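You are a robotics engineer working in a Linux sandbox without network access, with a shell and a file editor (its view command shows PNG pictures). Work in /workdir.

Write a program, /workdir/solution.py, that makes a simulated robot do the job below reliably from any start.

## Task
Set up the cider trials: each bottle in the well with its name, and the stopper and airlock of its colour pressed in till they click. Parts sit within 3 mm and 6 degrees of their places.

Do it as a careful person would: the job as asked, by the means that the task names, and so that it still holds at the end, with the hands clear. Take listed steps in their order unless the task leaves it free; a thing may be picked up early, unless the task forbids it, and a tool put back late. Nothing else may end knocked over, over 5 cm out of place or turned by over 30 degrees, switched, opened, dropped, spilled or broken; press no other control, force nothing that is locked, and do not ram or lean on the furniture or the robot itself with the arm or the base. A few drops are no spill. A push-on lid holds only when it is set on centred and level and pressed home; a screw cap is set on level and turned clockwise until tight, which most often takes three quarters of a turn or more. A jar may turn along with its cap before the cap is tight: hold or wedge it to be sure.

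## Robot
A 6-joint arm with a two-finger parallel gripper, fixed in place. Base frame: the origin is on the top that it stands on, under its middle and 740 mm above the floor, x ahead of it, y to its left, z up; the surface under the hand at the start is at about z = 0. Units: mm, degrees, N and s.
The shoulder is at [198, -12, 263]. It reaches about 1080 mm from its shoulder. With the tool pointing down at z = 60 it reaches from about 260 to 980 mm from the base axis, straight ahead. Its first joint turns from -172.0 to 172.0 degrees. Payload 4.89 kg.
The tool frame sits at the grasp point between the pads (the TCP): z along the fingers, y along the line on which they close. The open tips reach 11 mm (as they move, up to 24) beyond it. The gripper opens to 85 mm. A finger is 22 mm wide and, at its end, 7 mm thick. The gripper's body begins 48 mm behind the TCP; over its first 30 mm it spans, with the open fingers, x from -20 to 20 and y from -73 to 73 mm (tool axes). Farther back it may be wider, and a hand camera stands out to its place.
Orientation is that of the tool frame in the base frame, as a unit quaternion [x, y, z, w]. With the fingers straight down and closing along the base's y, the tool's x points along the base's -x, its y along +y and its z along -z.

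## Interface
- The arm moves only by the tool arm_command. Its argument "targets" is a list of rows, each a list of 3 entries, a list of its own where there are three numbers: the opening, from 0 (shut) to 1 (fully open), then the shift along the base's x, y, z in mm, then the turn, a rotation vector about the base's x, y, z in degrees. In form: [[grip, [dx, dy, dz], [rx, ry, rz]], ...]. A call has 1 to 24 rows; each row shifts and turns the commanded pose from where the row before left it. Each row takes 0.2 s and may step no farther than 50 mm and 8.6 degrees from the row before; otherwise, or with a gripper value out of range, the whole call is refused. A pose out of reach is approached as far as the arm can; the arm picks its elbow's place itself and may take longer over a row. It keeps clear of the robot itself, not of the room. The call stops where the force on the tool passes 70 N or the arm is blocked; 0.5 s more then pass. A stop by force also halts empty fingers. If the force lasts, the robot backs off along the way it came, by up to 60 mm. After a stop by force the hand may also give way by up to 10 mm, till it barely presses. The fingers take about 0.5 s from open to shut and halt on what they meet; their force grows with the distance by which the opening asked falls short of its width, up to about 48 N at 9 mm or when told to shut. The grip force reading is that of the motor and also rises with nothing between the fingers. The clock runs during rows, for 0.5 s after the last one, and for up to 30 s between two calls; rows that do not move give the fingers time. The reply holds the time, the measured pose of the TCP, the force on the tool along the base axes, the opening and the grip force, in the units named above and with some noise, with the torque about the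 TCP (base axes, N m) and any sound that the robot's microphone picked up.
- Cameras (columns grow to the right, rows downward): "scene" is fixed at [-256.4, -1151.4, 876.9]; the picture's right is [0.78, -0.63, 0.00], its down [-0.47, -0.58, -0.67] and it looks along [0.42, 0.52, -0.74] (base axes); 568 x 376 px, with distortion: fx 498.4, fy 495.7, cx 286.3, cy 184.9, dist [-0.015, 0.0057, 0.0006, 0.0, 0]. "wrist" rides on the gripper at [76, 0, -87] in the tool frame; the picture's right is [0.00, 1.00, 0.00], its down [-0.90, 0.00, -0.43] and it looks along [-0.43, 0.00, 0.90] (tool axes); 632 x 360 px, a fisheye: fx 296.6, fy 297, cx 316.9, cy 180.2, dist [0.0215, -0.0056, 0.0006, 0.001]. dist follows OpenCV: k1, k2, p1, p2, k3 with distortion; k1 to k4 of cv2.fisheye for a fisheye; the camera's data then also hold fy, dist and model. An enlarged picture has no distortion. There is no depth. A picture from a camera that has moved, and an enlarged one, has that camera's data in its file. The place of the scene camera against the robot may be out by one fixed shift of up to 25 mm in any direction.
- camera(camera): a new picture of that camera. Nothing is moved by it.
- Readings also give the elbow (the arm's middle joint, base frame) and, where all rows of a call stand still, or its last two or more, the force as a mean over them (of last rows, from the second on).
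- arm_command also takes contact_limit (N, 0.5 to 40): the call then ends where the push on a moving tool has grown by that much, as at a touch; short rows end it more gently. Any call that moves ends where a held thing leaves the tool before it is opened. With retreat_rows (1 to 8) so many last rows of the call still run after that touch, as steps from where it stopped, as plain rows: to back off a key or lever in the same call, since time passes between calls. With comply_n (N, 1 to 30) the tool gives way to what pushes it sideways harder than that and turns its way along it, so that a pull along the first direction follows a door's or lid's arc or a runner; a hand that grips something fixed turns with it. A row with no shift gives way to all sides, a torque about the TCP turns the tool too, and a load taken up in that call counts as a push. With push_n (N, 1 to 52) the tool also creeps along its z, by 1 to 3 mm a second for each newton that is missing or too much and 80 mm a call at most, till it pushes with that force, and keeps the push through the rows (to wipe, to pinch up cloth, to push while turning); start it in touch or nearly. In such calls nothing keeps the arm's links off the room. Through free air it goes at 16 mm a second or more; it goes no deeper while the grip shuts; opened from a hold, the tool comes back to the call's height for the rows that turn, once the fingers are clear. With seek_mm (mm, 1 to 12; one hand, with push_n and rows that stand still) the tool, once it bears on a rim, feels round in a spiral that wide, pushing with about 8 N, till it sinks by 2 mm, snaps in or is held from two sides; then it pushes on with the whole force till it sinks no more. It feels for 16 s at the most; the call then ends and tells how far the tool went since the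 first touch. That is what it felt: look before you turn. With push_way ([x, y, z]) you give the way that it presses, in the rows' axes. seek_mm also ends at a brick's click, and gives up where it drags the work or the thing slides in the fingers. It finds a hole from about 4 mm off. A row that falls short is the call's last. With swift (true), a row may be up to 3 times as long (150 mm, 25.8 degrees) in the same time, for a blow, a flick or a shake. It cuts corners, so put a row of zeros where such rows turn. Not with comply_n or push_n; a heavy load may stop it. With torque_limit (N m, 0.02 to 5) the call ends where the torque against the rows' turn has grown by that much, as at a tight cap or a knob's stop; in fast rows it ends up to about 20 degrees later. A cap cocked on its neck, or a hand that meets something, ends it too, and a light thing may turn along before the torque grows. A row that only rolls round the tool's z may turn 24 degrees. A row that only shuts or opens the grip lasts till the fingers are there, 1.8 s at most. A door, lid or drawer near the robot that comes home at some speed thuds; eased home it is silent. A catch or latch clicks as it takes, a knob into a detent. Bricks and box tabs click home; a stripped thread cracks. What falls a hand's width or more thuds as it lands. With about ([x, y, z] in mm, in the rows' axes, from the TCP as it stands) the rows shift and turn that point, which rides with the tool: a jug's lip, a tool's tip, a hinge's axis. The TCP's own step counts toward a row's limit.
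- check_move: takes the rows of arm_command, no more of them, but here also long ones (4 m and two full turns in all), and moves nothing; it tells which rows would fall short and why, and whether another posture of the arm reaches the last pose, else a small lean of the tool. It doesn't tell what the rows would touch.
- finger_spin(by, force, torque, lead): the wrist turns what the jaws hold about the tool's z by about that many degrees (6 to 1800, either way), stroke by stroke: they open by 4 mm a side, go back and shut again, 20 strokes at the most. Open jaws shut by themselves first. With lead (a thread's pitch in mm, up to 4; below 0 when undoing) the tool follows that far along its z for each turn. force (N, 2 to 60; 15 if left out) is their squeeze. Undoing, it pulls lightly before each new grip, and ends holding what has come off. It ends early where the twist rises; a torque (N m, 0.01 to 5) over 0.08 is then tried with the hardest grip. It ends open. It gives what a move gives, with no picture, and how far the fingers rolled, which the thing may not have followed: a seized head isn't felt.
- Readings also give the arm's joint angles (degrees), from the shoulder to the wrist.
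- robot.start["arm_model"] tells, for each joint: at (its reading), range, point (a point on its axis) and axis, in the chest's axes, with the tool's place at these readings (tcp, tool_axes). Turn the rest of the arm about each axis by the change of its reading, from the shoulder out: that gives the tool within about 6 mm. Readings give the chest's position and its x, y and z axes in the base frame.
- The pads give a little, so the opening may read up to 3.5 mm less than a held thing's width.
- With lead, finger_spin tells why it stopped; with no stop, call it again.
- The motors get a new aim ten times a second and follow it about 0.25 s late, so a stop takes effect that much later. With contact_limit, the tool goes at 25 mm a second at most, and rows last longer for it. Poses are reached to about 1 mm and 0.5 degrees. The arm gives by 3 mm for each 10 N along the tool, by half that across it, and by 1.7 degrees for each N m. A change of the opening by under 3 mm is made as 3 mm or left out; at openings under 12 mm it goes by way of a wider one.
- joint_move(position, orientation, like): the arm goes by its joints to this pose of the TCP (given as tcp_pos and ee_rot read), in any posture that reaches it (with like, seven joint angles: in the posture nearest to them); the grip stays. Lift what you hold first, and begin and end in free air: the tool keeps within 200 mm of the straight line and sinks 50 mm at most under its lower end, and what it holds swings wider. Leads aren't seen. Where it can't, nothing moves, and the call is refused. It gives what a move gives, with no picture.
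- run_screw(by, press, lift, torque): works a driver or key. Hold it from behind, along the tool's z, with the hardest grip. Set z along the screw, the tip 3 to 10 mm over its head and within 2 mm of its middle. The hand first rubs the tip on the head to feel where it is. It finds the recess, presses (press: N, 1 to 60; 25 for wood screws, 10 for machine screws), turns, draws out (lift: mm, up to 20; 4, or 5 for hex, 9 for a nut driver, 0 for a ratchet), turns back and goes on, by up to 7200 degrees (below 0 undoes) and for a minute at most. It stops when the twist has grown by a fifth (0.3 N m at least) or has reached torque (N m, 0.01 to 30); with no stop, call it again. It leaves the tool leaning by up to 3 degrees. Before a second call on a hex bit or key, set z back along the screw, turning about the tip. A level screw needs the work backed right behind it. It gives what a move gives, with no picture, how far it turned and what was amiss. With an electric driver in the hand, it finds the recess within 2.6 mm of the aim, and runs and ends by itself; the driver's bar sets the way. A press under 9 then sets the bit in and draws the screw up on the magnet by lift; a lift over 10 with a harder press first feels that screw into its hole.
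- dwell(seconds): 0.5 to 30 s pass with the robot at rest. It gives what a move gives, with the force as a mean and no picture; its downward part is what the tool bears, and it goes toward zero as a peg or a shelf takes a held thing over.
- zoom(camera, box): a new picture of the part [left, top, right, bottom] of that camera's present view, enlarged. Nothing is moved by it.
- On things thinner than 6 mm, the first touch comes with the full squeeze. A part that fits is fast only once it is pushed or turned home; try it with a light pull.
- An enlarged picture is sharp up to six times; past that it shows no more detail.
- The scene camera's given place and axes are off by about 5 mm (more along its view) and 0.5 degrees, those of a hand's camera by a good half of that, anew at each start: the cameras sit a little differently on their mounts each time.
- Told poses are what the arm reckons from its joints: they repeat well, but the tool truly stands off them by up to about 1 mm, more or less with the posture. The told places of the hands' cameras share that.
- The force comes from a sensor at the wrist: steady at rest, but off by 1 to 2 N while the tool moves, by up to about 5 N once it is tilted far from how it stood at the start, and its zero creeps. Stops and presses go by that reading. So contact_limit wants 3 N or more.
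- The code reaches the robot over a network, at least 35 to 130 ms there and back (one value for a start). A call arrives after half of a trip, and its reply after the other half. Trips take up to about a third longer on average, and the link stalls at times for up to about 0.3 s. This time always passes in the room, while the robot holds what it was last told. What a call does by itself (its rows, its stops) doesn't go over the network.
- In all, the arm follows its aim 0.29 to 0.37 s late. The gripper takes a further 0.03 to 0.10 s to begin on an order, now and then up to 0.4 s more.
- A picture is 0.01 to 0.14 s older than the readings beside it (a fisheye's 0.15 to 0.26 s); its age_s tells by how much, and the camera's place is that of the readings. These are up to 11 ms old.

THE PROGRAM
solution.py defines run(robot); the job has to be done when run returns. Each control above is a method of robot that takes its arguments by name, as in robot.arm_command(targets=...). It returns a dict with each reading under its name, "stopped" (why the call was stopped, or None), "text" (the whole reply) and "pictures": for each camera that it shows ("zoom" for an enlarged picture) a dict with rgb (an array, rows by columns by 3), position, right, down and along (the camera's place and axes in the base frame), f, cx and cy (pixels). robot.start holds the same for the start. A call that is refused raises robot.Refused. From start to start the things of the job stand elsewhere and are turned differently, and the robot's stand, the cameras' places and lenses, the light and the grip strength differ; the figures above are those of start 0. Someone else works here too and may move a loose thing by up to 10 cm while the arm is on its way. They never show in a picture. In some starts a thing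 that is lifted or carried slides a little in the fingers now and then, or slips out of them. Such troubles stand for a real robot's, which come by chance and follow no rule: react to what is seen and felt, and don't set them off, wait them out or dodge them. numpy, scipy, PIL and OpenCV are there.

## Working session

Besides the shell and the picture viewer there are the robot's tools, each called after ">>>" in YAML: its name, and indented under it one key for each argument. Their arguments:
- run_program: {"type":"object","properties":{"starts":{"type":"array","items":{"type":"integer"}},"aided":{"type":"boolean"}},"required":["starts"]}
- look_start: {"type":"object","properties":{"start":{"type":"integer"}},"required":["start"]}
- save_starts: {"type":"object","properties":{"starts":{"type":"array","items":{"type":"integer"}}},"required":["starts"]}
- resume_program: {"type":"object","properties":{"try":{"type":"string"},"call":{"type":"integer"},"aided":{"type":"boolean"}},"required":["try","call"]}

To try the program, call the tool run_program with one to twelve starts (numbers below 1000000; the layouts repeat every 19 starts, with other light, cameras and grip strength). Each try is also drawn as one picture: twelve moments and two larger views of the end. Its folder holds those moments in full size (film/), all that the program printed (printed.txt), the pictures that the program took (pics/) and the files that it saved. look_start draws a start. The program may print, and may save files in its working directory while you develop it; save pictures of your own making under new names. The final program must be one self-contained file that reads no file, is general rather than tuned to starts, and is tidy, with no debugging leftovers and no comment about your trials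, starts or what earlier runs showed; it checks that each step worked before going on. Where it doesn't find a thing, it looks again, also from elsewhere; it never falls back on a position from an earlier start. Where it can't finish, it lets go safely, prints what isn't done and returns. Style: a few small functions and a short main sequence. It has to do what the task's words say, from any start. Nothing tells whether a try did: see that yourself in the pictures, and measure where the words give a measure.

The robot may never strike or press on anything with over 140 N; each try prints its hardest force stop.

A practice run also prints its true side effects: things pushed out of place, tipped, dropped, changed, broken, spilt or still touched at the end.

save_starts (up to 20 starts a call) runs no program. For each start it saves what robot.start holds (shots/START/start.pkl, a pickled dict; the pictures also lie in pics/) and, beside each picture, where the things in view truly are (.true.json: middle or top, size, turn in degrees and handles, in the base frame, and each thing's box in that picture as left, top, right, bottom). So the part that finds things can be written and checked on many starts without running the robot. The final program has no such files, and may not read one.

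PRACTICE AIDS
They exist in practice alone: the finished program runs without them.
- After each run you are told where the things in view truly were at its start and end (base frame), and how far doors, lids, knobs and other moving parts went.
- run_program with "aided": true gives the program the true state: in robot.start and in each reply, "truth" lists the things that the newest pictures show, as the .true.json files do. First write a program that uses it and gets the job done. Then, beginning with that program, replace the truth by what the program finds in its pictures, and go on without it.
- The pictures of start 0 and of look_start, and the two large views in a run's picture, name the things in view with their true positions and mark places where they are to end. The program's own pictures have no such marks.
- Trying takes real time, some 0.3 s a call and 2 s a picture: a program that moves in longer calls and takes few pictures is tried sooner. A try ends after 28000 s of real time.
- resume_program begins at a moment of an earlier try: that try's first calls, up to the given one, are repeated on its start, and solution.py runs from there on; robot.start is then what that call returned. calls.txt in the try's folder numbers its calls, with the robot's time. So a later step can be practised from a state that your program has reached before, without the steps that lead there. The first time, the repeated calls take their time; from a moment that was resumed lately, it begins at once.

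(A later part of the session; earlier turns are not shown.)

```bash
cd /workdir && cat dev/lib.py dev/collect.py dev/t_find.py; ls dev runs
```

```text
import sys,pickle,json,glob,time,os
src=''.join(open(f).read() for f in sorted(glob.glob('/workdir/src/[a-z]_*.py')))
exec(compile(src,'solution_all','exec'))
np.set_printoptions(precision=2,suppress=True,linewidth=200)
S=[s for s in range(19) if s!=11]
def truth(s):
    T={}
    for cam in ['scene','wrist']:
        for t in json.load(open(f'/workdir/shots/{s}/pics/000_{cam}.true.json'))['things']: T[t['name']]=t
    return T
NAMES={'red bottle':'sweet cider bottle','yellow bottle':'dry cider bottle','green bottle':'perry bottle'}
def dots(im,view,P,col,r=1):
    for u in view.project(P): cv2.circle(im,(int(u[0]*16),int(u[1]*16)),r*16,col,-1,cv2.LINE_AA,4)
def mosaic(ims,cols,out='/workdir/dev/t.png',H=None):
    if H: ims=[cv2.resize(i,(i.shape[1]*H//i.shape[0],H),interpolation=cv2.INTER_AREA) for i in ims]
    h=max(i.shape[0] for i in ims); w=max(i.shape[1] for i in ims)
    ims=[cv2.copyMakeBorder(i,0,h-i.shape[0],0,w-i.shape[1],0) for i in ims]
    while len(ims)%cols: ims.append(np.zeros_like(ims[0]))
    cv2.imwrite(out,np.vstack([np.hstack(ims[i:i+cols]) for i in range(0,len(ims),cols)])[:,:,::-1])
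from functools import partial
def data(s): return pickle.load(open(glob.glob(f'/workdir/runs/01[123]_start{s}/views.pkl')[0],'rb'))
def true_part(kind,c,T):
    n=f'{c} {kind.name}'; t=T[NAMES.get(n,n)]; tl=np.radians(t['tilt'])
    return Part(kind,c,frame(np.array(t['centre']),-np.sin(tl)*heading(t['yaw'])+np.cos(tl)*UP))
def draw(view,stretches,col=(0,255,255),im=None):
    im=view.rgb.copy() if im is None else im
    for _,p,n in stretches: dots(im,view,p,col)
    return im
def yaw_of(T): return np.degrees(np.arctan2(T[1,0],T[0,0]))


import pickle, time
NAMES={'red bottle':'sweet cider bottle','yellow bottle':'dry cider bottle','green bottle':'perry bottle'}
def run(robot):
    arm=Arm(robot); sc=robot.start['pictures']['scene']; out={'scene':sc,'survey':[],'rack':[],'close':{}}
    P=sc['position']-sc['along']*sc['position'][2]/sc['along'][2]
    v=View(sc); R,m=find_fixture('rack',[v],P,400,14); Lf,m2=find_fixture('leaflet',[v],R[:3,3],500,20)
    world=World({'rack':R,'leaflet':Lf},{}); truth={}
    def go(points,dist,wanted,right=None,apart=(),w=None):
        t=time.process_time()
        for q in vantage_points(w or world,arm.joints,points,dist,wanted,right,apart)[:5]:
            route=find_route(world,arm.joints,q,85)
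            if route is not None:
                t=time.process_time()-t
                arm.follow(route); return True
        print('NO VIEW',points.mean(0))
    real=robot.zoom
    def pic(P,r):
        p=dict(arm.picture(P,r)); p['T']=arm.pose; p['q']=arm.joints; return p
    class Spy:
        def __getattr__(s,k): return getattr(robot,k)
        def zoom(s,**k):
            r=robot.zoom(**k); truth.update({t['name']:t for t in r.get('truth',[])}); return r
    arm.robot=Spy()
    for x,lean in ((-280,0.2),(-130,-0.35),(20,0.2),(170,-0.35),(320,0.2)):
        pts=apply(R,np.array([[x,0,40.]]))
        if go(pts,560,R[:3,:3]@(-x/1500,lean,1),-R[:3,0]): out['survey'].append(pic(pts[0],450))
    for lean,right in (((.45,0),90),((0,-.45),180),((-.45,0),270),((0,.2),0)):
        pts=apply(R,np.array([[x,-30,34.] for x in WELLS]))
        if go(pts,340,R[:3,:3]@(*lean,1),R[:3,:3]@heading(right)): out['rack'].append(pic(pts[1],165))
    parts={}
    for kind in KINDS:
        for c in COLOURS:
            n=f'{c} {kind.name}'; t=truth.get(NAMES.get(n,n))
            if t is None: print('unseen',n); continue
            tl=np.radians(t['tilt']); parts[kind,c]=Part(kind,c,frame(np.array(t['centre']),-np.sin(tl)*heading(t['yaw'])+np.cos(tl)*UP))
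    world=World(world.fixtures,parts); out['truth0']=dict(truth)
    for part in parts.values():
        eyes=[part.centre+part.axis]*(part.kind is BOTTLE); L=[]
        for k in range(2):
            if go(part.surface()[::3],290+part.kind.half_length/2,UP,None,eyes,world.changed(drop=[part])):
                L.append(pic(part.centre,part.kind.half_length+45)); eyes.append(L[-1]['position']); L[-1]['truth']=truth[NAMES.get(str(part),str(part))]
        out['close'][str(part)]=L
    out['truth']=truth
    pickle.dump(out,open('views.pkl','wb'))
from lib import *
cal=pickle.load(open('dev/calib.pkl','rb')); ims=[]; out={}
def one(s):
    D=data(s); R,mt,wood,wells=cal[s]; t=time.time(); ims=[]
    V=[View(p,wood,free_below=.12) for p in D['survey']]; C=[View(p,wood,free_below=.12) for p in D['rack']]
    R,m=find_fixture('rack',V,R[:3,3],150,12); W=World({},{},well_colours(V,R))
    R,sup=fit_fixture('rack',R,C,W,mount_spread=(3,3,4,.5,.5,.5))
    for v in V: v.mount=C[0].mount
    R,sup=fit_fixture('rack',R,C+V,W,6,mount_spread=(3,3,4,.5,.5,.5)); mt=C[0].mount; W.fixtures['rack']=R; T=D['truth']
    Lf,m=find_fixture('leaflet',V,R[:3,3],500,20); Lf,sl=fit_fixture('leaflet',Lf,V,W,20); W.fixtures['leaflet']=Lf
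    B,mb=find_fixture('board',V,R[:3,3],420,10); B,sb=fit_fixture('board',B,V,W); W.fixtures['board']=B
    line=f"rack {sup:.2f} leaf {(Lf@[0,96,0,1])[:2]-T['leaflet']['centre'][:2]} {yaw_of(Lf)-T['leaflet']['yaw']:.1f} {m:.2f} {sl:.2f} board {(B[:3,3]-T['airlock board']['centre'])[:2]} {yaw_of(B)-T['airlock board']['yaw']:.1f} {mb:.2f} {sb:.2f}\n   "; l2=''
    def show(p,m,tp,lim):
        if p is None: return 'NONE !!! | '
        e=np.linalg.norm(p.centre-tp.centre); a=abs(angle(p.axis,UP)-angle(tp.axis,UP))
        return f'{p.colour[0]}{p.kind.name[0]} {e:.0f}/{a:.0f} {m:.2f}{" !!!" if e>lim or a>lim*2 else ""} | '
    for k in (BOTTLE,AIRLOCK,STOPPER):
        for c in COLOURS:
            tp=true_part(k,c,D['truth0']); p,m=find_part(k,c,V,W,R[:3,3],520); line+=show(p,m,tp,6)
            if p: W=W.changed(add=[p])
    t1=time.time()-t
    for k in (BOTTLE,AIRLOCK,STOPPER):
        for c in COLOURS:
            tp=true_part(k,c,D['truth0']); C=[View(p,wood,mt,.12) for p in D['close'][str(tp)]]
            p,m=find_part(k,c,C,W.changed(drop=[tp]),tp.centre+(5,-5,0),35); x=show(p,m,tp,3.5); l2+=x
            if p: W=W.changed(add=[p])
            if '!' in x or m<.6: ims+=[cv2.resize(draw(v,part_outline(p,v) if p else []),(330,330),interpolation=cv2.INTER_AREA) for v in C]
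    print(s,line,round(t1,1),'\n  ',l2,round(time.time()-t-t1,1),flush=True)
    return ims,(W.fixtures,{(k[0].name,k[1]):p.pose for k,p in W.parts.items()},W.wells,mt)
from multiprocessing import Pool
cv2.setNumThreads(0); SS=[int(a) for a in sys.argv[1:]] or S
res=Pool(2).map(one,SS,1); ims=sum([r[0] for r in res],[])
if SS==S: pickle.dump({s:r[1] for s,r in zip(SS,res)},open('dev/found.pkl','wb'))
if ims: mosaic(ims[:24],6)
dev:
base.py
c1.py
c2.py
calib.pkl
collect.py
e1.py
e2.py
e3.py
e4.py
e5.py
found.pkl
lib.py
m1.py
m2.py
m3.py
m_scene0.png
m_scene1.png
m_scene2.png
m_wrist0.png
m_wrist1.png
m_wrist2.png
mont.py
rackrows.npy
rect.py
t.png
t2.png
t_board.py
t_cal.py
t_col.py
t_dbg.py
t_find.py
t_fit.py
t_kin.py
t_rack.py
t_scene.py
t_spread.py
tile.py

runs:
002_start1
003_start1
004_start1
005_start1
006_start1
007_start1
008_start1
009_start1
010_start0
010_start14
010_start16
011_start0
011_start8
012_start1
012_start2
012_start3
012_start4
012_start5
012_start6
012_start7
012_start9
013_start10
013_start12
013_start13
013_start14
013_start15
013_start16
013_start17
013_start18
```

View /workdir/start0/pics/000_scene.png

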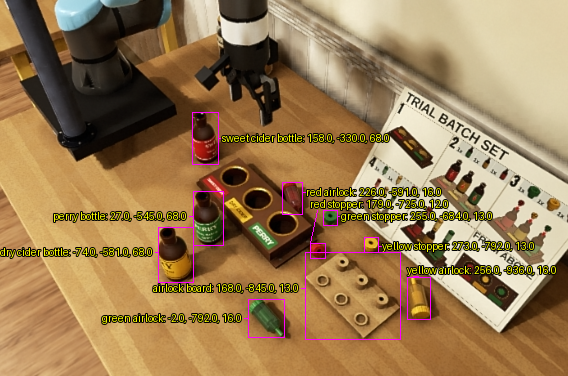

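```bash
cd /workdir && cat dev/base.py | head -80; cat dev/e3.py; cat dev/e5.py; ls runs/006_start1 runs/008_start1; cat runs/008_start1/printed.txt | head -60
```

```text
import numpy as np, cv2, pickle
from scipy.spatial.transform import Rotation as Rot
np.set_printoptions(precision=2,suppress=True,linewidth=200)
UP=np.array([0,0,1.])
def unit(v):
    v=np.asarray(v,float); return v/np.linalg.norm(v,axis=-1,keepdims=True)
def pose(R,p):
    T=np.eye(4); T[:3,:3]=R; T[:3,3]=p; return T
def shifted(T,d):
    T=T.copy(); T[:3,3]+=d; return T
def turn(axis,deg): return Rot.from_rotvec(unit(axis)*np.radians(deg)).as_matrix()
def down(yaw): return turn(UP,yaw)@np.diag([-1.,1,-1])
J=[0,1,3,4,5,6]
def extra(r): return {k:v for k,v in r.items() if k not in('truth','pictures','text','clock','tcp_pos','ee_rot','contact_force','wrist_torque','gripper_width','grasp_force','joint angles','elbow','chest position','chest axes','mean force',"joints allow a turn about the tool's z of") and v is not None}
class Arm:
    def __init__(s,robot):
        s.robot=robot; m=robot.start['arm_model']; c=np.array(robot.start['chest position'])
        s.q0=np.array(m['at'])[J]; s.ax=unit(np.array(m['axis'])[J]); s.pt=np.array(m['point'])[J]+c
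        s.lim=np.array(m['range'])[J]; s.T0=pose(Rot.from_matrix(np.array(m['tool_axes']).T).as_matrix(),m['tcp']+c)
        s.grip=1.; s.take(robot.start); s.n=0
    def take(s,r):
        s.r=r
        if 'tcp_pos' in r:
            s.T=pose(Rot.from_quat(r['ee_rot']).as_matrix(),r['tcp_pos']); s.q=np.array(r['joint angles'])[J]
        if 'truth' in r: s.truth={**getattr(s,'truth',{}),**{t['name']:t for t in r['truth']}}
        return r
    def fk(s,q):
        M=np.eye(4); P=[];A=[]
        for a,p,d in zip(s.ax,s.pt,q-s.q0):
            P.append(M[:3,:3]@p+M[:3,3]);A.append(M[:3,:3]@a)
            R=turn(a,d); M=M@pose(R,p-R@p)
        return M@s.T0,np.array(P),np.array(A)
    def ik(s,T):
        az=np.degrees(np.arctan2(T[1,3],T[0,3]-60))
        q=np.array([az-12,15,90,105,90,0.])
        F=s.fk(q)[0]; q[5]+=np.degrees(np.arctan2(F[:3,1]@T[:3,0],F[:3,0]@T[:3,0]))*np.sign(s.ax[5]@s.T0[:3,2])
        for i in range(60):
            F,P,A=s.fk(q); e=np.r_[T[:3,3]-F[:3,3],300*Rot.from_matrix(T[:3,:3]@F[:3,:3].T).as_rotvec()]
            if np.abs(e).max()<.01: break
            Jm=np.c_[np.cross(A,F[:3,3]-P),300*A].T
            d=np.degrees(np.linalg.solve(Jm.T@Jm+10*np.eye(6),Jm.T@e)); q=q+d/max(1,np.abs(d).max()/20)
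        else: return None
        q[5]=(q[5]+180)%360-180
        return q if np.all((q>s.lim[:,0]+2)&(q<s.lim[:,1]-2)) else None
    def rows(s,Ts,step=45,rot=8):
        rows=[];A=s.T
        for B in Ts:
            d=B[:3,3]-A[:3,3]; w=np.degrees(Rot.from_matrix(B[:3,:3]@A[:3,:3].T).as_rotvec())
            n=int(max(np.linalg.norm(d)/step,np.linalg.norm(w)/rot))+1
            rows+=[[s.grip,(d/n).tolist(),(w/n).tolist()]]*n; A=B
        return rows
    def send(s,rows,**k):
        for i in range(0,len(rows),24):
            r=s.take(s.robot.arm_command(targets=rows[i:i+24],**k))
            ex=extra(r)
            if ex and not (set(ex)<={'heard'}): print('   EXTRA',str(ex)[:260])
            if r['stopped']: break
        return r
    def line(s,T,step=45,**k): return s.send(s.rows([T],step),**k)
    def go(s,T):
        q=s.ik(T)
        if q is None: print('no ik',T[:3,3]); return False
        s.line(s.T) if 0 else 0
        n=int(np.abs(q-s.q).max()/6)+1
        s.send(s.rows([s.fk(s.q+(q-s.q)*i/n)[0] for i in range(1,n)]+[T]))
        s.line(T); return True
    def jaw(s,w):
        s.grip=float(np.clip(w/85,0,1)); return s.send([[s.grip,[0,0,0],[0,0,0]]]*2)
    def st(s,tag=''):
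        r=s.r; print(tag,r.get('tcp_pos'),'F',r.get('contact_force'),'w',r.get('gripper_width'),r.get('grasp_force'),r.get('heard',''))
    def shot(s,name,box=None,cam='wrist'):
        r=s.take(s.robot.zoom(camera=cam,box=[int(b) for b in box]) if box is not None else s.robot.camera(camera=cam))
        p=dict(list(r['pictures'].values())[0]); p['T']=s.T; p['truth']=r.get('truth')
        pickle.dump(p,open(f'{name}.pkl','wb')); cv2.imwrite(f'{name}.png',p['rgb'][:,:,::-1]); return p
    def zoom_at(s,name,P,rad,cam='wrist'):
        s.cams=getattr(s,'cams',{}); c=dict(s.cams.get(cam) or s.cams.setdefault(cam,s.shot('x',cam=cam)))
        if cam=='wrist':
            c['position']=s.T[:3,:3]@CAM+s.T[:3,3]
            for k,v in zip(('right','down','along'),CAMR.T): c[k]=s.T[:3,:3]@v
        v=np.array([c['right'],c['down'],c['along']])@(P-c['position']); r=np.hypot(v[0],v[1])
def run(robot):
    a=Arm(robot); a.shot('x',cam='scene')
    C=lambda n: np.array(a.truth[n]['centre'])
    def tr(n): a.shot('x',cam='scene'); t=a.truth[n]; print('   TRUTH',n,t['centre'],t['tilt'],t['yaw'])
    a.line(shifted(a.T,[0,0,50]))
    for yaw,ws in ((42,(85,56,42,28,0)),(-48,(42,))):
        P=pose(down(yaw),[200,-700,250]); a.go(P)
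        for w in ws:
            a.jaw(w); a.st(f'jaw{w}'); a.zoom_at(f'g{yaw}_{w}',P[:3,3]+[0,0,60],125,'scene')
    a.jaw(48); a.st('48')
    s=np.array([254.7,-590.5,142]); top=155
    c=C('green airlock'); u=unit([1,1,0]); th=np.radians(18)
    z=-u*np.sin(th)-UP*np.cos(th); x=-u*np.cos(th)+UP*np.sin(th); R=np.c_[x,np.cross(z,x),z]
    G=pose(R,c+10*u-13*z); print('G',G[:3,3],a.ik(G))
    a.go(shifted(G,[0,0,200])); a.line(shifted(G,-40*z)); a.zoom_at('al_pre',c,60); a.line(G,contact_limit=8); a.st('pre'); a.jaw(0); a.st('grip'); a.jaw(0); a.st('grip')
    a.line(shifted(G,[0,0,240])); a.shot('al_held'); tr('green airlock')
    O=pose(np.c_[np.cross(np.cross(UP,u),u),np.cross(UP,u),u],c)
    H=np.linalg.inv(O)@G
    best=None
    for yaw in range(0,360,15):
        P=pose(turn(UP,yaw),[s[0],s[1],top+42+6])@H; q=a.ik(P)
        if q is not None: print(yaw,q,P[:3,2])
        if q is not None and (best is None or P[:3,2]@[.7,.7,0]>best[:3,2]@[.7,.7,0]) and q[0]>-108 and 30<q[4]<150: best=P
    P=best; print(P); a.go(shifted(P,[0,0,80])); a.line(P); a.line(P); a.shot('al_over'); a.zoom_at('al_overz',np.array([s[0],s[1],top+40]),60); tr('green airlock')
    for i in range(22):
        r=a.send([[0,[0,0,-2],[0,0,0]]]); a.st(f'p{i}')
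        if 'snap' in r['text'] or r['stopped'] or r['contact_force'][2]>50: break
    tr('green airlock'); a.jaw(55); a.line(shifted(a.T,-70*a.T[:3,2])); tr('green airlock'); a.shot('al_in')
import pickle
class Arm:
    def __init__(self, robot):
        self.robot, self.grip = robot, 1.0
        self.note(robot.start)
    def note(self, reply):
        self.pose = np.eye(4); self.pose[:3, :3] = Rotation.from_quat(reply["ee_rot"]).as_matrix(); self.pose[:3, 3] = reply["tcp_pos"]
        self.joints = np.delete(reply["joint angles"], 2)
    def through(self, poses):
        rows=[]; A=self.pose
        for B in poses:
            d=B[:3,3]-A[:3,3]; w=Rotation.from_matrix(B[:3,:3]@A[:3,:3].T).as_rotvec(degrees=True)
            n=int(max(np.linalg.norm(d)/48,np.linalg.norm(w)/8.4))+1
            rows+=[[self.grip,(d/n).tolist(),(w/n).tolist()]]*n; A=B
        rows+=[[self.grip,[0,0,0],[0,0,0]]]
        for i in range(0,len(rows),24):
            r=self.robot.arm_command(targets=rows[i:i+24]); self.note(r)
            if r['stopped'] or 'out of reach' in r['text']: print(r['text'][:300])
def run(robot):
    a=Arm(robot); sc=robot.start['pictures']['scene']
    P=sc['position']-sc['along']*sc['position'][2]/sc['along'][2]; print(P)
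    w=World(); out=[]
    rad=unit((P-SHOULDER)*(1,1,0))
    for k,(off,tilt,box) in enumerate(((0,0,[116,0,516,240]),(-200,10,[0,0,632,230]),(200,25,[146,0,486,230]))):
        Q=P+off*rad
        d=unit(UP-np.tan(np.radians(tilt))*rad)
        C=frame(Q+600*d,-d,heading(np.arange(0,360,15.)))@turned(np.array([-13.,0,0]))
        T=C@np.linalg.inv(CAMERA); q=inverse(T); g=clearance(w,q,85)
        cost=np.where(g>10,100*(1-abs(C[:,:3,0]@rad))+np.abs(q-a.joints).max(1)*.05,np.inf); i=np.argmin(cost)
        if not np.isfinite(cost[i]): print('no view',k); continue
        route=find_route(w,a.joints,q[i],85); a.through(list(forward(route[2:-1:3])[0])+[T[i]])
        p=robot.zoom(camera='wrist',box=box)['pictures']['zoom']; print(T[i][:3,3].round(),a.pose[:3,3],p['f'],p['cx'],p['cy'],p['rgb'].shape); p['T']=a.pose; out.append(p)
    pickle.dump(out,open('views.pkl','wb'))
runs/006_start1:
al_held.pkl
al_held.png
al_in.pkl
al_in.png
al_over.pkl
al_over.png
al_overz.pkl
al_overz.png
bot_held.pkl
bot_held.png
bot_in.pkl
bot_in.png
calls.txt
film
film.png
pics
printed.txt
solution.py
st_held.pkl
st_held.png
st_in.pkl
st_in.png
st_over.pkl
st_over.png
st_overz.pkl
st_overz.png
x.pkl
x.png

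runs/008_start1:
al_held.pkl
al_held.png
al_in.pkl
al_in.png
al_over.pkl
al_over.png
al_overz.pkl
al_overz.png
al_pre.pkl
al_pre.png
calls.txt
film
film.png
g-48_42.pkl
g-48_42.png
g42_0.pkl
g42_0.png
g42_28.pkl
g42_28.png
g42_42.pkl
g42_42.png
g42_56.pkl
g42_56.png
g42_85.pkl
g42_85.png
pics
printed.txt
solution.py
x.pkl
x.png
jaw85 [200.2, -700.1, 249.9] F [0.4, 0.2, 0.4] w 85.2 0.0 
jaw56 [200.2, -700.1, 249.9] F [0.3, 0.2, 0.1] w 55.9 0.1 
jaw42 [200.2, -700.0, 249.8] F [0.1, 0.1, 0.2] w 42.0 0.0 
jaw28 [200.2, -700.0, 249.8] F [0.1, 0.0, 0.0] w 28.1 0.0 
jaw0 [200.2, -700.0, 249.7] F [0.2, 0.2, 0.2] w 0.0 40.4 
jaw42 [199.7, -699.6, 249.4] F [-0.1, -0.4, 0.3] w 42.0 0.1 
48 [199.7, -699.6, 249.4] F [0.1, 0.0, 0.3] w 48.0 0.1 
G [ 133.91 -776.09   28.36] [ -90.57   54.29   80.26  147.61  102.49 -137.  ]
pre [133.9, -775.6, 28.5] F [0.8, -0.1, 2.2] w 48.0 0.1 
grip [133.4, -776.3, 28.8] F [0.6, 0.0, 1.8] w 31.6 50.5 
grip [133.4, -776.3, 28.8] F [1.1, -0.1, 2.1] w 31.6 50.4 
   TRUTH green airlock [124.0, -786.0, 256.0] 89 -139.0
0 [-107.71   30.82  102.25   89.96   25.04 -135.94] [ 0.95  0.   -0.31]
15 [-105.29   38.19   86.13   67.12   34.79 -152.11] [ 0.92  0.25 -0.31]
30 [-102.09   45.98   70.77   52.61   45.1  -161.11] [ 0.82  0.48 -0.31]
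45 [ -98.38   53.81   55.45   41.3    55.44 -167.06] [ 0.67  0.67 -0.31]
60 [ -94.36   61.82   39.61   31.25   65.69 -171.56] [ 0.48  0.82 -0.31]
135 [-73.45  73.83  15.51  19.63 116.93 170.5 ] [-0.67  0.67 -0.31]
150 [-69.79  64.08  35.41  32.42 127.49 165.57] [-0.82  0.48 -0.31]
165 [-66.58  55.7   52.41  45.72 138.16 158.72] [-0.92  0.25 -0.31]
180 [-63.98  47.53  69.41  63.47 148.72 147.67] [-0.95  0.   -0.31]
195 [-62.25  40.13  87.58  93.52 158.06 126.23] [-0.92 -0.25 -0.31]
210 [-61.7   38.88 103.62 147.71 161.92  84.53] [-0.82 -0.48 -0.31]
225 [-62.77  43.11 110.09 196.41 154.92  43.96] [-0.67 -0.67 -0.31]
240 [-66.    43.36 116.37 220.79 140.3   23.04] [-0.48 -0.82 -0.31]
255 [-71.88  42.11 123.5  234.42 121.31  11.4 ] [-0.25 -0.92 -0.31]
270 [-80.4   41.07 129.39 242.23  99.12   2.99] [-0.   -0.95 -0.31]
285 [-90.34  40.5  132.55 244.44  75.43  -4.84] [ 0.25 -0.92 -0.31]
300 [-99.31  40.07 132.43 239.72  52.95 -14.2 ] [ 0.48 -0.82 -0.31]
315 [-105.46   39.04  129.95  225.61   34.16  -28.6 ] [ 0.67 -0.67 -0.31]
330 [-108.47   34.81  127.04  193.47   21.27  -56.55] [ 0.82 -0.48 -0.31]
345 [-108.96   27.68  118.76  134.44   18.42 -102.63] [ 0.92 -0.25 -0.31]
[[  -0.22   -0.71    0.67  245.96]
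 [  -0.22    0.71    0.67 -599.24]
 [  -0.95   -0.     -0.31  217.02]
 [   0.      0.      0.      1.  ]]
   TRUTH green airlock [255.0, -590.0, 203.0] 1 -135.0
p0 [245.7, -599.1, 214.8] F [-2.3, 2.8, -5.9] w 31.6 50.1 
p1 [245.8, -599.0, 212.7] F [-2.4, 3.2, -6.0] w 31.6 50.2 
p2 [245.6, -599.3, 211.0] F [-2.3, 3.0, -5.7] w 31.6 50.4 
p3 [245.6, -599.1, 209.1] F [-2.2, 3.1, -4.9] w 31.6 50.8 
p4 [245.7, -599.6, 208.4] F [-2.2, 2.4, -1.0] w 31.6 50.4 
p5 [245.7, -599.9, 205.2] F [-2.6, 3.0, -5.7] w 31.6 50.0 
p6 [245.7, -599.9, 203.2] F [-1.9, 2.9, -5.5] w 31.6 50.6 
p7 [245.6, -599.9, 201.3] F [-2.1, 3.3, -5.3] w 31.6 51.3 
p8 [245.6, -599.9, 199.2] F [-2.0, 3.0, -5.6] w 31.6 50.4 
p9 [245.9, -599.9, 197.2] F [-2.6, 2.3, -5.4] w 31.6 50.2 
p10 [245.7, -599.8, 194.9] F [-2.3, 2.6, -5.3] w 31.6 50.3 
p11 [245.6, -599.9, 194.4] F [-2.3, 3.3, -0.3] w 31.6 51.1 
p12 [245.4, -600.1, 194.5] F [-1.9, 3.5, 4.5] w 31.6 51.0 
p13 [245.5, -600.1, 194.3] F [-3.3, 2.7, 10.3] w 31.6 50.2 
p14 [245.1, -600.1, 194.1] F [-3.2, 2.4, 16.6] w 31.6 50.8 
p15 [245.2, -600.1, 193.7] F [-3.7, 2.1, 22.4] w 31.6 50.5 
p16 [245.4, -600.1, 193.0] F [-2.4, 3.9, 26.3] w 31.6 50.7 snap
   TRUTH green airlock [254.0, -591.0, 179.0] 1 -135.0
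   TRUTH green airlock [255.0, -591.0, 179.0] 0 -135.0
```

```bash
cd /workdir && cat dev/tile.py; python3 dev/tile.py dev/t.png 3 300 runs/006_start1/bot_held.png runs/006_start1/st_held.png runs/006_start1/st_overz.png runs/008_start1/al_pre.png runs/008_start1/al_held.png runs/008_start1/al_overz.png runs/008_start1/al_over.png runs/008_start1/al_in.png start0/pics/000_wrist.png
```

```text
import sys, cv2, numpy as np
# usage: tile.py out cols height files...
out, cols, H = sys.argv[1], int(sys.argv[2]), int(sys.argv[3])
ims=[]
for f in sys.argv[4:]:
    im=cv2.imread(f); s=H/im.shape[0]
    im=cv2.resize(im,(int(im.shape[1]*s),H),interpolation=cv2.INTER_AREA if s<1 else cv2.INTER_CUBIC)
    cv2.putText(im,'/'.join(f.split('/')[-1:]).replace('.png',''),(3,14),0,0.45,(255,255,0),1); ims.append(im)
W=max(i.shape[1] for i in ims)
ims=[cv2.copyMakeBorder(i,0,0,0,W-i.shape[1],0) for i in ims]
while len(ims)%cols: ims.append(np.zeros_like(ims[0]))
cv2.imwrite(out,np.vstack([np.hstack(ims[i:i+cols]) for i in range(0,len(ims),cols)]))
```

View /workdir/dev/t.png

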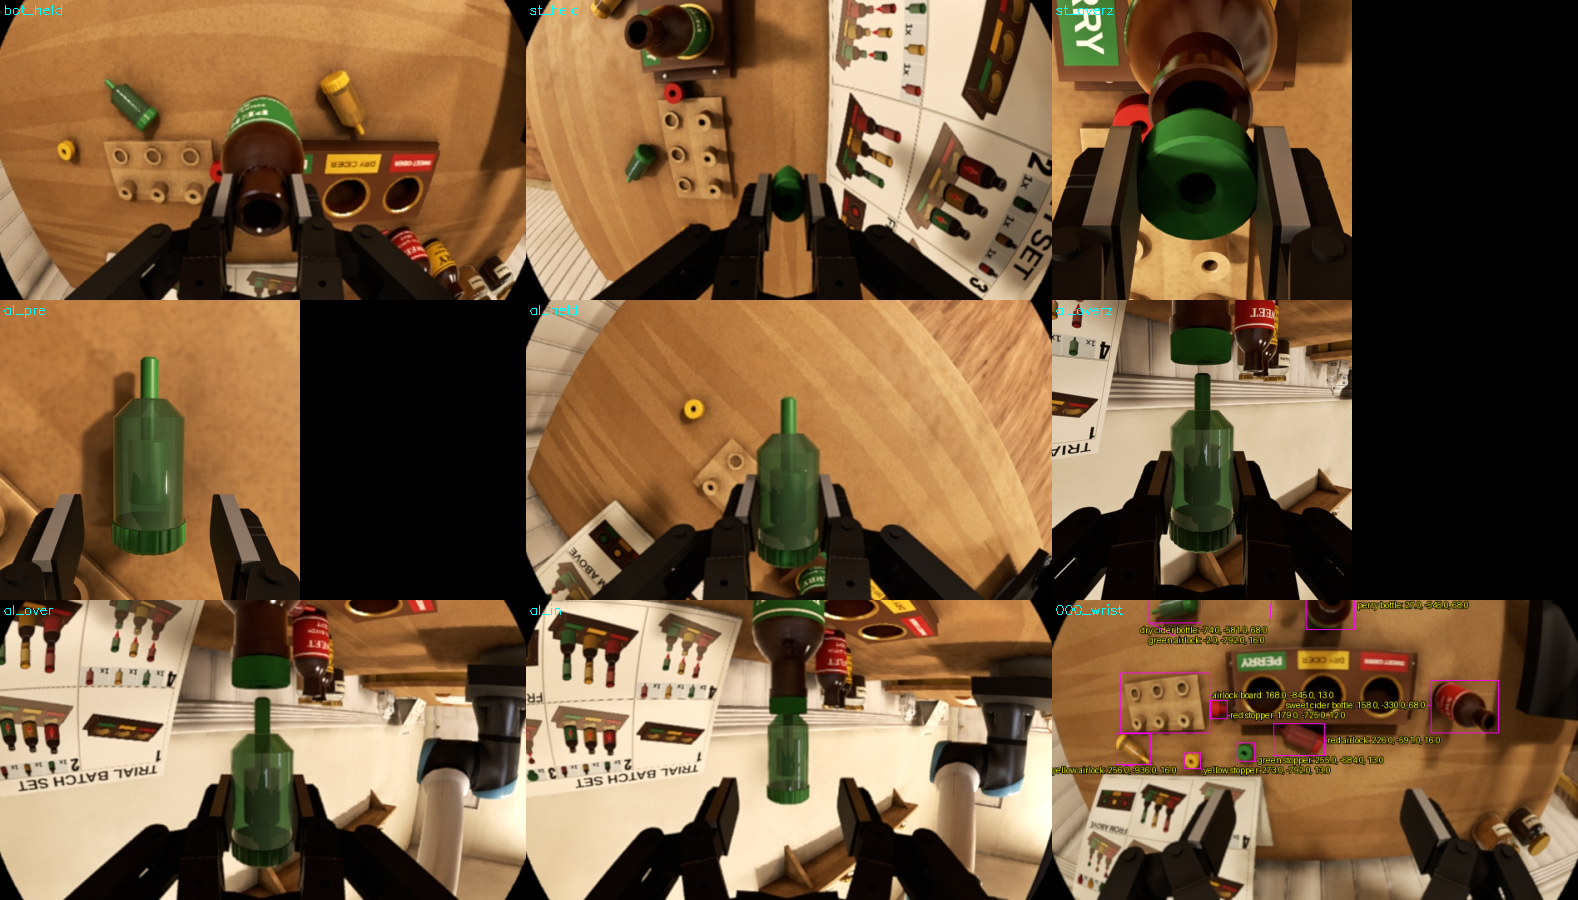

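```bash
cd /workdir && cat runs/006_start1/printed.txt | head -70; sed -n '/^def run/,$p' runs/006_start1/solution.py; cat runs/007_start1/printed.txt | head -40;  sed -n '/^def run/,$p' runs/007_start1/solution.py
```

```text
pre t 5.0 p [137.8, -613.2, 134.9] F [-0.3, -0.2, 0.5] M [0.03, -0.03, 0.01] w 55.2 gf 0.1 {}
grip t 6.3 p [137.8, -612.8, 134.8] F [0.3, 0.2, 0.3] M [-0.03, 0.04, 0.0] w 28.3 gf 50.1 {'mean force': [0.1, 0.37, 0.93]}
lift t 8.6 p [137.8, -613.1, 205.0] F [0.0, 0.2, -4.4] M [-0.04, 0.0, -0.01] w 28.3 gf 51.0 {'mean force': [-0.18, 0.1, -4.03]}
   TRUTH perry bottle [138.0, -613.0, 138.0] 0 138.0
   EXTRA {'stopped': "stopped in row 2: the force on the tool changed by as much as was asked; the commanded pose now lies on the row's line, as far along as the tool got", 'stopped in row 2': "the force on the tool changed by as much as was asked; the commanded pose now lies on the row's line, as far along as the tool got"} [253.7, -591.6, 142.8] [-84.3, 29.0, 0.0, 100.6, 129.6, 89.9, -84.3]
down t 13.3 p [253.7, -591.6, 142.8] F [0.6, 0.5, -2.1] M [0.0, -0.02, 0.0] w 28.3 gf 51.0 {'stopped': "stopped in row 2: the force on the tool changed by as much as was asked; the commanded pose now lies on the row's line, as far along as the tool got", 'stopped in row 2': "the force on the tool changed by as much as was asked; the commanded pose now lies on the row's line, as far along as the tool got"}
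   TRUTH perry bottle [254.0, -591.0, 76.0] 0 137.0
   TRUTH perry bottle [254.0, -591.0, 76.0] 0 137.0
pre t 23.2 p [376.0, -685.7, 36.8] F [-0.2, 0.3, 0.3] M [-0.05, -0.02, 0.0] w 49.6 gf 0.0 {}
grip t 25.3 p [375.5, -685.6, 37.4] F [0.3, 0.1, 0.2] M [-0.01, 0.03, 0.0] w 18.4 gf 48.5 {'mean force': [-0.1, 0.03, 0.59]}
   TRUTH green stopper [376.0, -687.0, 212.0] 0 81.0
p0 t 33.1 p [253.5, -590.6, 186.5] F [0.7, 0.4, 0.5] M [-0.07, 0.12, 0.01] w 28.3 gf 51.2 {}
p1 t 34.1 p [253.7, -590.9, 184.4] F [0.5, 0.1, 0.4] M [-0.04, 0.08, 0.01] w 28.3 gf 50.7 {}
p2 t 35.1 p [253.7, -590.8, 182.8] F [0.1, 0.0, 0.4] M [-0.03, 0.01, 0.01] w 28.3 gf 50.7 {}
p3 t 36.1 p [253.7, -590.8, 180.6] F [0.2, -0.1, 0.1] M [0.0, 0.04, 0.01] w 28.3 gf 51.6 {}
p4 t 37.0 p [254.0, -590.7, 178.5] F [0.2, -0.1, 0.2] M [0.01, 0.02, 0.01] w 28.3 gf 50.8 {}
p5 t 38.0 p [253.9, -590.7, 176.7] F [0.1, 0.1, 0.5] M [-0.02, 0.02, 0.01] w 28.3 gf 50.8 {}
p6 t 39.0 p [254.0, -590.6, 174.7] F [0.5, 0.5, 1.3] M [0.04, 0.03, 0.01] w 28.3 gf 51.0 {}
p7 t 39.9 p [253.9, -590.5, 172.6] F [0.6, 0.7, 1.0] M [0.0, 0.04, 0.0] w 28.3 gf 50.9 {}
p8 t 40.9 p [254.2, -590.3, 170.9] F [0.6, 1.0, 1.0] M [-0.02, 0.05, 0.0] w 28.3 gf 50.7 {}
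p9 t 41.8 p [254.1, -590.3, 168.4] F [0.2, 0.8, 0.6] M [-0.01, -0.01, 0.01] w 28.3 gf 50.6 {}
p10 t 42.8 p [253.8, -590.7, 167.3] F [0.9, 1.2, 2.3] M [-0.02, 0.02, 0.0] w 28.3 gf 50.5 {}
p11 t 43.7 p [254.1, -590.4, 167.1] F [1.1, 1.7, 5.1] M [0.05, 0.05, 0.0] w 28.3 gf 51.3 {}
p12 t 44.7 p [254.2, -590.4, 167.1] F [0.7, 2.9, 10.0] M [0.06, 0.06, -0.01] w 28.3 gf 51.1 {}
p13 t 45.7 p [254.3, -590.5, 167.0] F [0.3, 3.7, 14.6] M [0.13, 0.07, 0.0] w 28.3 gf 51.2 {}
p14 t 46.7 p [254.3, -590.8, 167.0] F [0.2, 4.5, 19.1] M [0.12, 0.08, 0.0] w 28.3 gf 50.7 {}
   EXTRA {'heard': 'snap'} [254.3, -590.7, 165.8] [-84.2, 26.9, 0.0, 100.0, 127.3, 90.1, 6.0]
p15 t 47.6 p [254.3, -590.7, 165.8] F [0.9, 5.7, 21.7] M [0.15, 0.07, -0.03] w 28.3 gf 50.4 {'heard': 'snap'}
p16 t 48.6 p [254.4, -591.1, 165.8] F [0.2, 6.1, 25.9] M [0.15, 0.07, -0.04] w 28.3 gf 50.9 {}
p17 t 49.5 p [254.3, -591.3, 165.5] F [1.0, 5.9, 28.3] M [0.09, 0.05, -0.04] w 28.3 gf 50.9 {}
p18 t 50.5 p [254.2, -591.2, 165.4] F [1.2, 6.8, 32.2] M [0.12, 0.03, -0.04] w 28.3 gf 50.7 {}
p19 t 51.4 p [254.9, -591.8, 165.4] F [0.6, 8.3, 37.3] M [0.23, 0.11, -0.07] w 28.3 gf 51.6 {}
p20 t 52.4 p [254.9, -591.8, 165.3] F [0.9, 9.4, 41.4] M [0.22, 0.05, -0.06] w 28.3 gf 50.7 {}
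p21 t 53.3 p [254.8, -591.8, 165.3] F [0.9, 10.7, 45.9] M [0.25, 0.08, -0.04] w 28.3 gf 50.3 {}
   TRUTH green stopper [255.0, -593.0, 142.0] 1 84.0
   TRUTH green stopper [255.0, -591.0, 142.0] 0 84.0
G [ 140.49 -769.51   27.31] [ -84.12   60.14   87.03  179.41  123.27 -138.98]
   EXTRA {'the forearm leant on something, up to 34 N': '', 'hardest press of base, trunk or arm so far': '34 N'} [162.1, -752.2, 60.9] [-82.1, 55.5, 0.0, 90.6, 177.6, 124.3, -137.1]
   EXTRA {'stopped': 'stopped in row 1: the arm was blocked (forearm on something outside); the commanded pose is now the measured one', 'the forearm leant on something, up to 78 N': '', 'hardest press of base, trunk or arm so far': '65 N', 'stops so far': 1, 'stopped in row 1': 'the arm was blocked (forearm on something outside); the commanded pose is now the measured one'} [161.2, -755.9, 63.1] [-82.2, 55.6, 0.0, 90.1, 177.8, 124.0, -137.4]
pre t 68.6 p [161.2, -755.9, 63.1] F [1.2, -0.3, 4.1] M [0.34, -0.16, -0.08] w 49.9 gf 0.0 {'stopped': 'stopped in row 1: the arm was blocked (forearm on something outside); the commanded pose is now the measured one', 'the forearm leant on something, up to 78 N': '', 'hardest press of base, trunk or arm so far': '65 N', 'stops so far': 1, 'stopped in row 1': 'the arm was blocked (forearm on something outside); the commanded pose is now the measured one'}
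   EXTRA {'the forearm leant on something, up to 16 N': '', 'hardest press of base, trunk or arm so far': '65 N', 'stops so far': 1} [161.2, -756.3, 63.7] [-82.2, 55.6, 0.0, 90.1, 177.9, 124.2, -137.6]
grip t 70.1 p [161.2, -756.3, 63.7] F [1.3, -0.6, 3.9] M [0.36, -0.15, -0.1] w 0.0 gf 40.8 {'mean force': [1.34, -0.63, 4.04], 'the forearm leant on something, up to 16 N': '', 'hardest press of base, trunk or arm so far': '65 N', 'stops so far': 1}
   EXTRA {'the forearm leant on something, up to 15 N': '', 'hardest press of base, trunk or arm so far': '65 N', 'stops so far': 1} [140.6, -768.6, 265.6] [-84.2, 36.9, 0.0, 86.9, 155.7, 123.1, -138.9]
   TRUTH green airlock [124.0, -786.0, 16.0] 89 -135.0
0 [-68.44  35.24  81.77  96.84 131.12 119.2 ] [-0.71 -0.   -0.71]
15 [-67.41  30.99  92.57 116.03 134.5  100.67] [-0.68 -0.18 -0.71]
30 [-67.41  27.92 102.42 137.69 134.52  79.59] [-0.61 -0.35 -0.71]
45 [-68.68  25.96 110.66 158.5  130.36  58.19] [-0.5  -0.5  -0.71]
60 [-71.49  24.37 117.39 175.28 121.99  38.65] [-0.35 -0.61 -0.71]
75 [-75.91  22.73 122.84 186.71 110.11  21.48] [-0.18 -0.68 -0.71]
90 [-81.7   21.13 126.82 192.65  95.86   5.89] [-0.   -0.71 -0.71]
105 [-88.11  19.84 128.89 192.98  80.77  -9.35] [ 0.18 -0.68 -0.71]
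120 [-94.04  18.94 128.74 187.34  66.68 -25.53] [ 0.35 -0.61 -0.71]
135 [-98.56  18.42 126.25 175.38  55.33 -43.76] [ 0.5  -0.5  -0.71]
150 [-101.28   18.43  121.33  157.56   47.96  -64.39] [ 0.61 -0.35 -0.71]
165 [-102.29   19.73  113.85  136.3    45.06  -86.16] [ 0.68 -0.18 -0.71]
180 [-101.89   22.9   104.26  115.52   46.21 -106.58] [ 0.71 -0.   -0.71]
195 [-100.44   27.59   93.53   97.89   50.31 -123.92] [ 0.68  0.18 -0.71]
210 [ -98.21   32.98   82.6    83.85   56.24 -138.06] [ 0.61  0.35 -0.71]
225 [ -95.45   38.43   72.06   72.86   63.23 -149.71] [ 0.5   0.5  -0.71]
240 [ -92.32   43.47   62.44   64.39   70.82 -159.65] [ 0.35  0.61 -0.71]
255 [ -88.97   47.71   54.37   58.22   78.74 -168.51] [ 0.18  0.68 -0.71]
300 [-78.7   51.18  48.07  55.81 103.1  166.54] [-0.35  0.61 -0.71]
315 [-75.54  48.61  53.32  61.2  111.05 157.36] [-0.5   0.5  -0.71]
330 [-72.68  44.72  61.29  69.69 118.64 146.9 ] [-0.61  0.35 -0.71]
345 [-70.26  40.06  71.05  81.44 125.52 134.44] [-0.68  0.18 -0.71]
   EXTRA {'hardest press of base, trunk or arm so far': '65 N', 'stops so far': 1} [239.1, -637.0, 282.2] [-72.8, 24.9, 0.0, 102.1, 151.6, 128.7, 4.7]
   EXTRA {'hardest press of base, trunk or arm so far': '65 N', 'stops so far': 1} [263.2, -582.9, 285.8] [-68.6, 20.3, 0.0, 107.7, 149.6, 130.6, 58.5]
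   EXTRA {'hardest press of base, trunk or arm so far': '65 N', 'stops so far': 1} [263.0, -583.0, 286.0] [-68.7, 20.2, 0.0, 108.2, 150.8, 130.2, 57.8]
   EXTRA {'hardest press of base, trunk or arm so far': '65 N', 'stops so far': 1} [263.2, -583.1, 226.6] [-68.6, 26.0, 0.0, 110.4, 158.0, 130.7, 58.5]
def run(robot):
    a=Arm(robot)
    C=lambda n: np.array(a.truth[n]['centre'])
    def tr(n): a.shot('x',cam='scene'); t=a.truth[n]; print('   TRUTH',n,t['centre'],t['tilt'],t['yaw'])
    W=np.array([253.5,-592,0])
    R=down(0)
    b=C('perry bottle'); G=pose(R,[b[0],b[1],135])
    a.jaw(55); a.go(shifted(G,[0,0,140])); a.line(G); a.st('pre'); a.jaw(0); a.st('grip')
    a.line(shifted(G,[0,0,70])); a.take(robot.dwell(seconds=.5)); a.st('lift'); a.shot('bot_held'); tr('perry bottle')
    a.line(pose(R,W+[0,0,190])); a.line(pose(R,W+[0,0,120]),contact_limit=8); a.st('down'); tr('perry bottle')
    a.jaw(50); a.line(pose(R,W+[0,0,250])); tr('perry bottle'); a.shot('bot_in')
    b=C('perry bottle'); top=b[2]+67.5
    s=C('green stopper'); G=pose(R,[s[0],s[1],37])
    R=down(-90);G=pose(R,[s[0],s[1],37])
    a.go(shifted(G,[0,0,200])); a.line(G); a.st('pre'); a.jaw(0); a.st('grip')
    a.line(shifted(G,[0,0,200])); a.shot('st_held'); tr('green stopper')
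    a.go(pose(R,[b[0],b[1],top+80])); a.line(pose(R,[b[0],b[1],top+45])); a.shot('st_over'); a.zoom_at('st_overz',np.array([b[0],b[1],top+15]),35)
    for i in range(22):
        r=a.send([[0,[0,0,-2],[0,0,0]]]); a.st(f'p{i}')
        if 'click' in r['text'] or r['stopped'] or r['contact_force'][2]>50: break
    tr('green stopper'); a.jaw(50); a.line(shifted(a.T,[0,0,100])); tr('green stopper'); a.shot('st_in')
    s=C('green stopper'); top=s[2]+13
    c=C('green airlock'); u=unit([1,1,0]); th=np.radians(45)
    z=-u*np.sin(th)-UP*np.cos(th); x=-u*np.cos(th)+UP*np.sin(th); R=np.c_[x,np.cross(z,x),z]
    G=pose(R,c+12*u-16*z); print('G',G[:3,3],a.ik(G))
    a.line(shifted(a.T,[0,0,50])); a.go(shifted(G,[0,0,200])); a.line(shifted(G,-40*z)); a.line(G,contact_limit=8); a.st('pre'); a.jaw(0); a.st('grip')
    a.line(shifted(G,[0,0,240])); a.shot('al_held'); tr('green airlock')
    O=pose(np.c_[np.cross(np.cross(u,UP),u),np.cross(u,UP)*-1,u],c); 
    if np.linalg.det(O[:3,:3])<0: O[:3,1]*=-1
    H=np.linalg.inv(O)@G
    best=None
    for yaw in range(0,360,15):
        P=pose(turn(UP,yaw),[s[0],s[1],top+42+6])@H; q=a.ik(P)
        if q is not None: print(yaw,q,P[:3,2])
        if q is not None and (best is None or P[0,2]<best[0,2]) and abs(P[0,2])<.6: best=P
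    P=best; a.go(shifted(P,[0,0,60])); a.line(P); a.line(P); a.shot('al_over'); a.zoom_at('al_overz',np.array([s[0],s[1],top+10]),35); tr('green airlock')
    for i in range(22):
        r=a.send([[0,[0,0,-2],[0,0,0]]]); a.st(f'p{i}')
        if 'click' in r['text'] or r['stopped'] or r['contact_force'][2]>50: break
    tr('green airlock'); a.jaw(55); a.line(shifted(a.T,-70*a.T[:3,2])); tr('green airlock'); a.shot('al_in')
jaw85 [199.6, -699.7, 250.0] F [0.3, 0.1, 0.3] w 85.2 0.1 
Traceback (most recent call last):
  File "solution.py", line 97, in run
    a.jaw(w); a.st(f'jaw{w}'); a.zoom_at(f'g{yaw}_{w}',P[:3,3]+[0,0,60],125,'scene')
                               ~~~~~~~~~^^^^^^^^^^^^^^^^^^^^^^^^^^^^^^^^^^^^^^^^^^^^
  File "solution.py", line 76, in zoom_at
    c=dict(s.robot.start['pictures'][cam])
           ~~~~~~~~~~~~~~~~~~~~~~~~~^^^^^
KeyError: 'scene'
def run(robot):
    a=Arm(robot); a.shot('x',cam='scene')
    C=lambda n: np.array(a.truth[n]['centre'])
    def tr(n): a.shot('x',cam='scene'); t=a.truth[n]; print('   TRUTH',n,t['centre'],t['tilt'],t['yaw'])
    a.line(shifted(a.T,[0,0,50]))
    for yaw,ws in ((42,(85,56,42,28,0)),(-48,(42,))):
        P=pose(down(yaw),[200,-700,250]); a.go(P)
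        for w in ws:
            a.jaw(w); a.st(f'jaw{w}'); a.zoom_at(f'g{yaw}_{w}',P[:3,3]+[0,0,60],125,'scene')
    a.jaw(48); a.st('48')
    s=np.array([254.7,-590.5,142]); top=155
    c=C('green airlock'); u=unit([1,1,0]); th=np.radians(18)
    z=-u*np.sin(th)-UP*np.cos(th); x=-u*np.cos(th)+UP*np.sin(th); R=np.c_[x,np.cross(z,x),z]
    G=pose(R,c+10*u-13*z); print('G',G[:3,3],a.ik(G))
    a.go(shifted(G,[0,0,200])); a.line(shifted(G,-40*z)); a.zoom_at('al_pre',c,60); a.line(G,contact_limit=8); a.st('pre'); a.jaw(0); a.st('grip'); a.jaw(0); a.st('grip')
    a.line(shifted(G,[0,0,240])); a.shot('al_held'); tr('green airlock')
    O=pose(np.c_[np.cross(np.cross(UP,u),u),np.cross(UP,u),u],c)
    H=np.linalg.inv(O)@G
    best=None
    for yaw in range(0,360,15):
        P=pose(turn(UP,yaw),[s[0],s[1],top+42+6])@H; q=a.ik(P)
        if q is not None: print(yaw,q,P[:3,2])
        if q is not None and (best is None or P[:3,2]@[.7,.7,0]>best[:3,2]@[.7,.7,0]) and q[0]>-108 and 30<q[4]<150: best=P
    P=best; print(P); a.go(shifted(P,[0,0,80])); a.line(P); a.line(P); a.shot('al_over'); a.zoom_at('al_overz',np.array([s[0],s[1],top+40]),60); tr('green airlock')
    for i in range(22):
        r=a.send([[0,[0,0,-2],[0,0,0]]]); a.st(f'p{i}')
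        if 'snap' in r['text'] or r['stopped'] or r['contact_force'][2]>50: break
    tr('green airlock'); a.jaw(55); a.line(shifted(a.T,-70*a.T[:3,2])); tr('green airlock'); a.shot('al_in')
```

```bash
cd /workdir && cat runs/006_start1/calls.txt | cut -c1-220 | sed -n 15,45p; python3 -c "
import cv2
a=cv2.imread('runs/006_start1/st_held.png')[170:300,250:390];b=cv2.imread('runs/006_start1/st_over.png')[170:300,250:390]
import numpy as np
cv2.imwrite('dev/t.png',cv2.resize(np.hstack([a,b]),None,fx=4,fy=4,interpolation=cv2.INTER_CUBIC))"; python3 -c "
import pickle
p=pickle.load(open('/workdir/runs/006_start1/st_held.pkl','rb'))
for t in p['truth']: print(t)"
```

```text
15 16.2 s camera
16 16.3 s camera
17 20.5 s arm_command
18 21.5 s arm_command
19 23.2 s arm_command
20 25.3 s arm_command
21 27.2 s arm_command
22 27.3 s camera
23 27.4 s camera
24 29.2 s arm_command
25 30.2 s arm_command
26 31.8 s arm_command
27 31.9 s camera
28 32.1 s zoom
29 33.1 s arm_command
30 34.1 s arm_command
31 35.1 s arm_command
32 36.1 s arm_command
33 37.0 s arm_command
34 38.0 s arm_command
35 39.0 s arm_command
36 39.9 s arm_command
37 40.9 s arm_command
38 41.8 s arm_command
39 42.8 s arm_command
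40 43.7 s arm_command
41 44.7 s arm_command
42 45.7 s arm_command
43 46.7 s arm_command
44 47.6 s arm_command
45 48.6 s arm_command
{'name': 'sweet cider bottle', 'centre': [379.0, -359.0, 68.0], 'size': [56.0, 56.0, 135.0], 'yaw': 102.0, 'tilt': 0, 'foot_top_z': [0.0, 135.0]}
{'name': 'dry cider bottle', 'centre': [426.0, -263.0, 68.0], 'size': [56.0, 56.0, 135.0], 'yaw': 77.0, 'tilt': 0, 'foot_top_z': [0.0, 135.0]}
{'name': 'perry bottle', 'centre': [254.0, -591.0, 76.0], 'size': [56.0, 56.0, 135.0], 'yaw': 137.0, 'tilt': 0, 'foot_top_z': [8.0, 143.0]}
{'name': 'red stopper', 'centre': [222.0, -668.0, 13.0], 'size': [29.0, 28.0, 26.0], 'yaw': -153.0, 'tilt': 0, 'foot_top_z': [0.0, 26.0]}
{'name': 'red airlock', 'centre': [363.0, -436.0, 16.0], 'size': [34.0, 34.0, 84.0], 'yaw': 116.0, 'tilt': 89, 'foot_top_z': [-2.0, 34.0]}
{'name': 'yellow stopper', 'centre': [192.0, -921.0, 13.0], 'size': [29.0, 28.0, 26.0], 'yaw': 152.0, 'tilt': 0, 'foot_top_z': [0.0, 26.0]}
{'name': 'yellow airlock', 'centre': [135.0, -511.0, 16.0], 'size': [34.0, 34.0, 84.0], 'yaw': 34.0, 'tilt': 89, 'foot_top_z': [-2.0, 34.0]}
{'name': 'green stopper', 'centre': [376.0, -687.0, 212.0], 'size': [29.0, 28.0, 26.0], 'yaw': 81.0, 'tilt': 0, 'foot_top_z': [199.0, 225.0]}
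{'name': 'green airlock', 'centre': [124.0, -786.0, 16.0], 'size': [34.0, 34.0, 84.0], 'yaw': -135.0, 'tilt': 89, 'foot_top_z': [-2.0, 34.0]}
{'name': 'leaflet', 'centre': [528.0, -727.0, 133.0], 'size': [420.0, 193.0, 265.0], 'yaw': -88.0, 'tilt': 0, 'foot_top_z': [0.0, 265.0]}
{'name': 'airlock board', 'centre': [235.0, -765.0, 13.0], 'size': [170.0, 100.0, 26.0], 'yaw': -90.0, 'tilt': 0, 'foot_top_z': [0.0, 26.0]}
```

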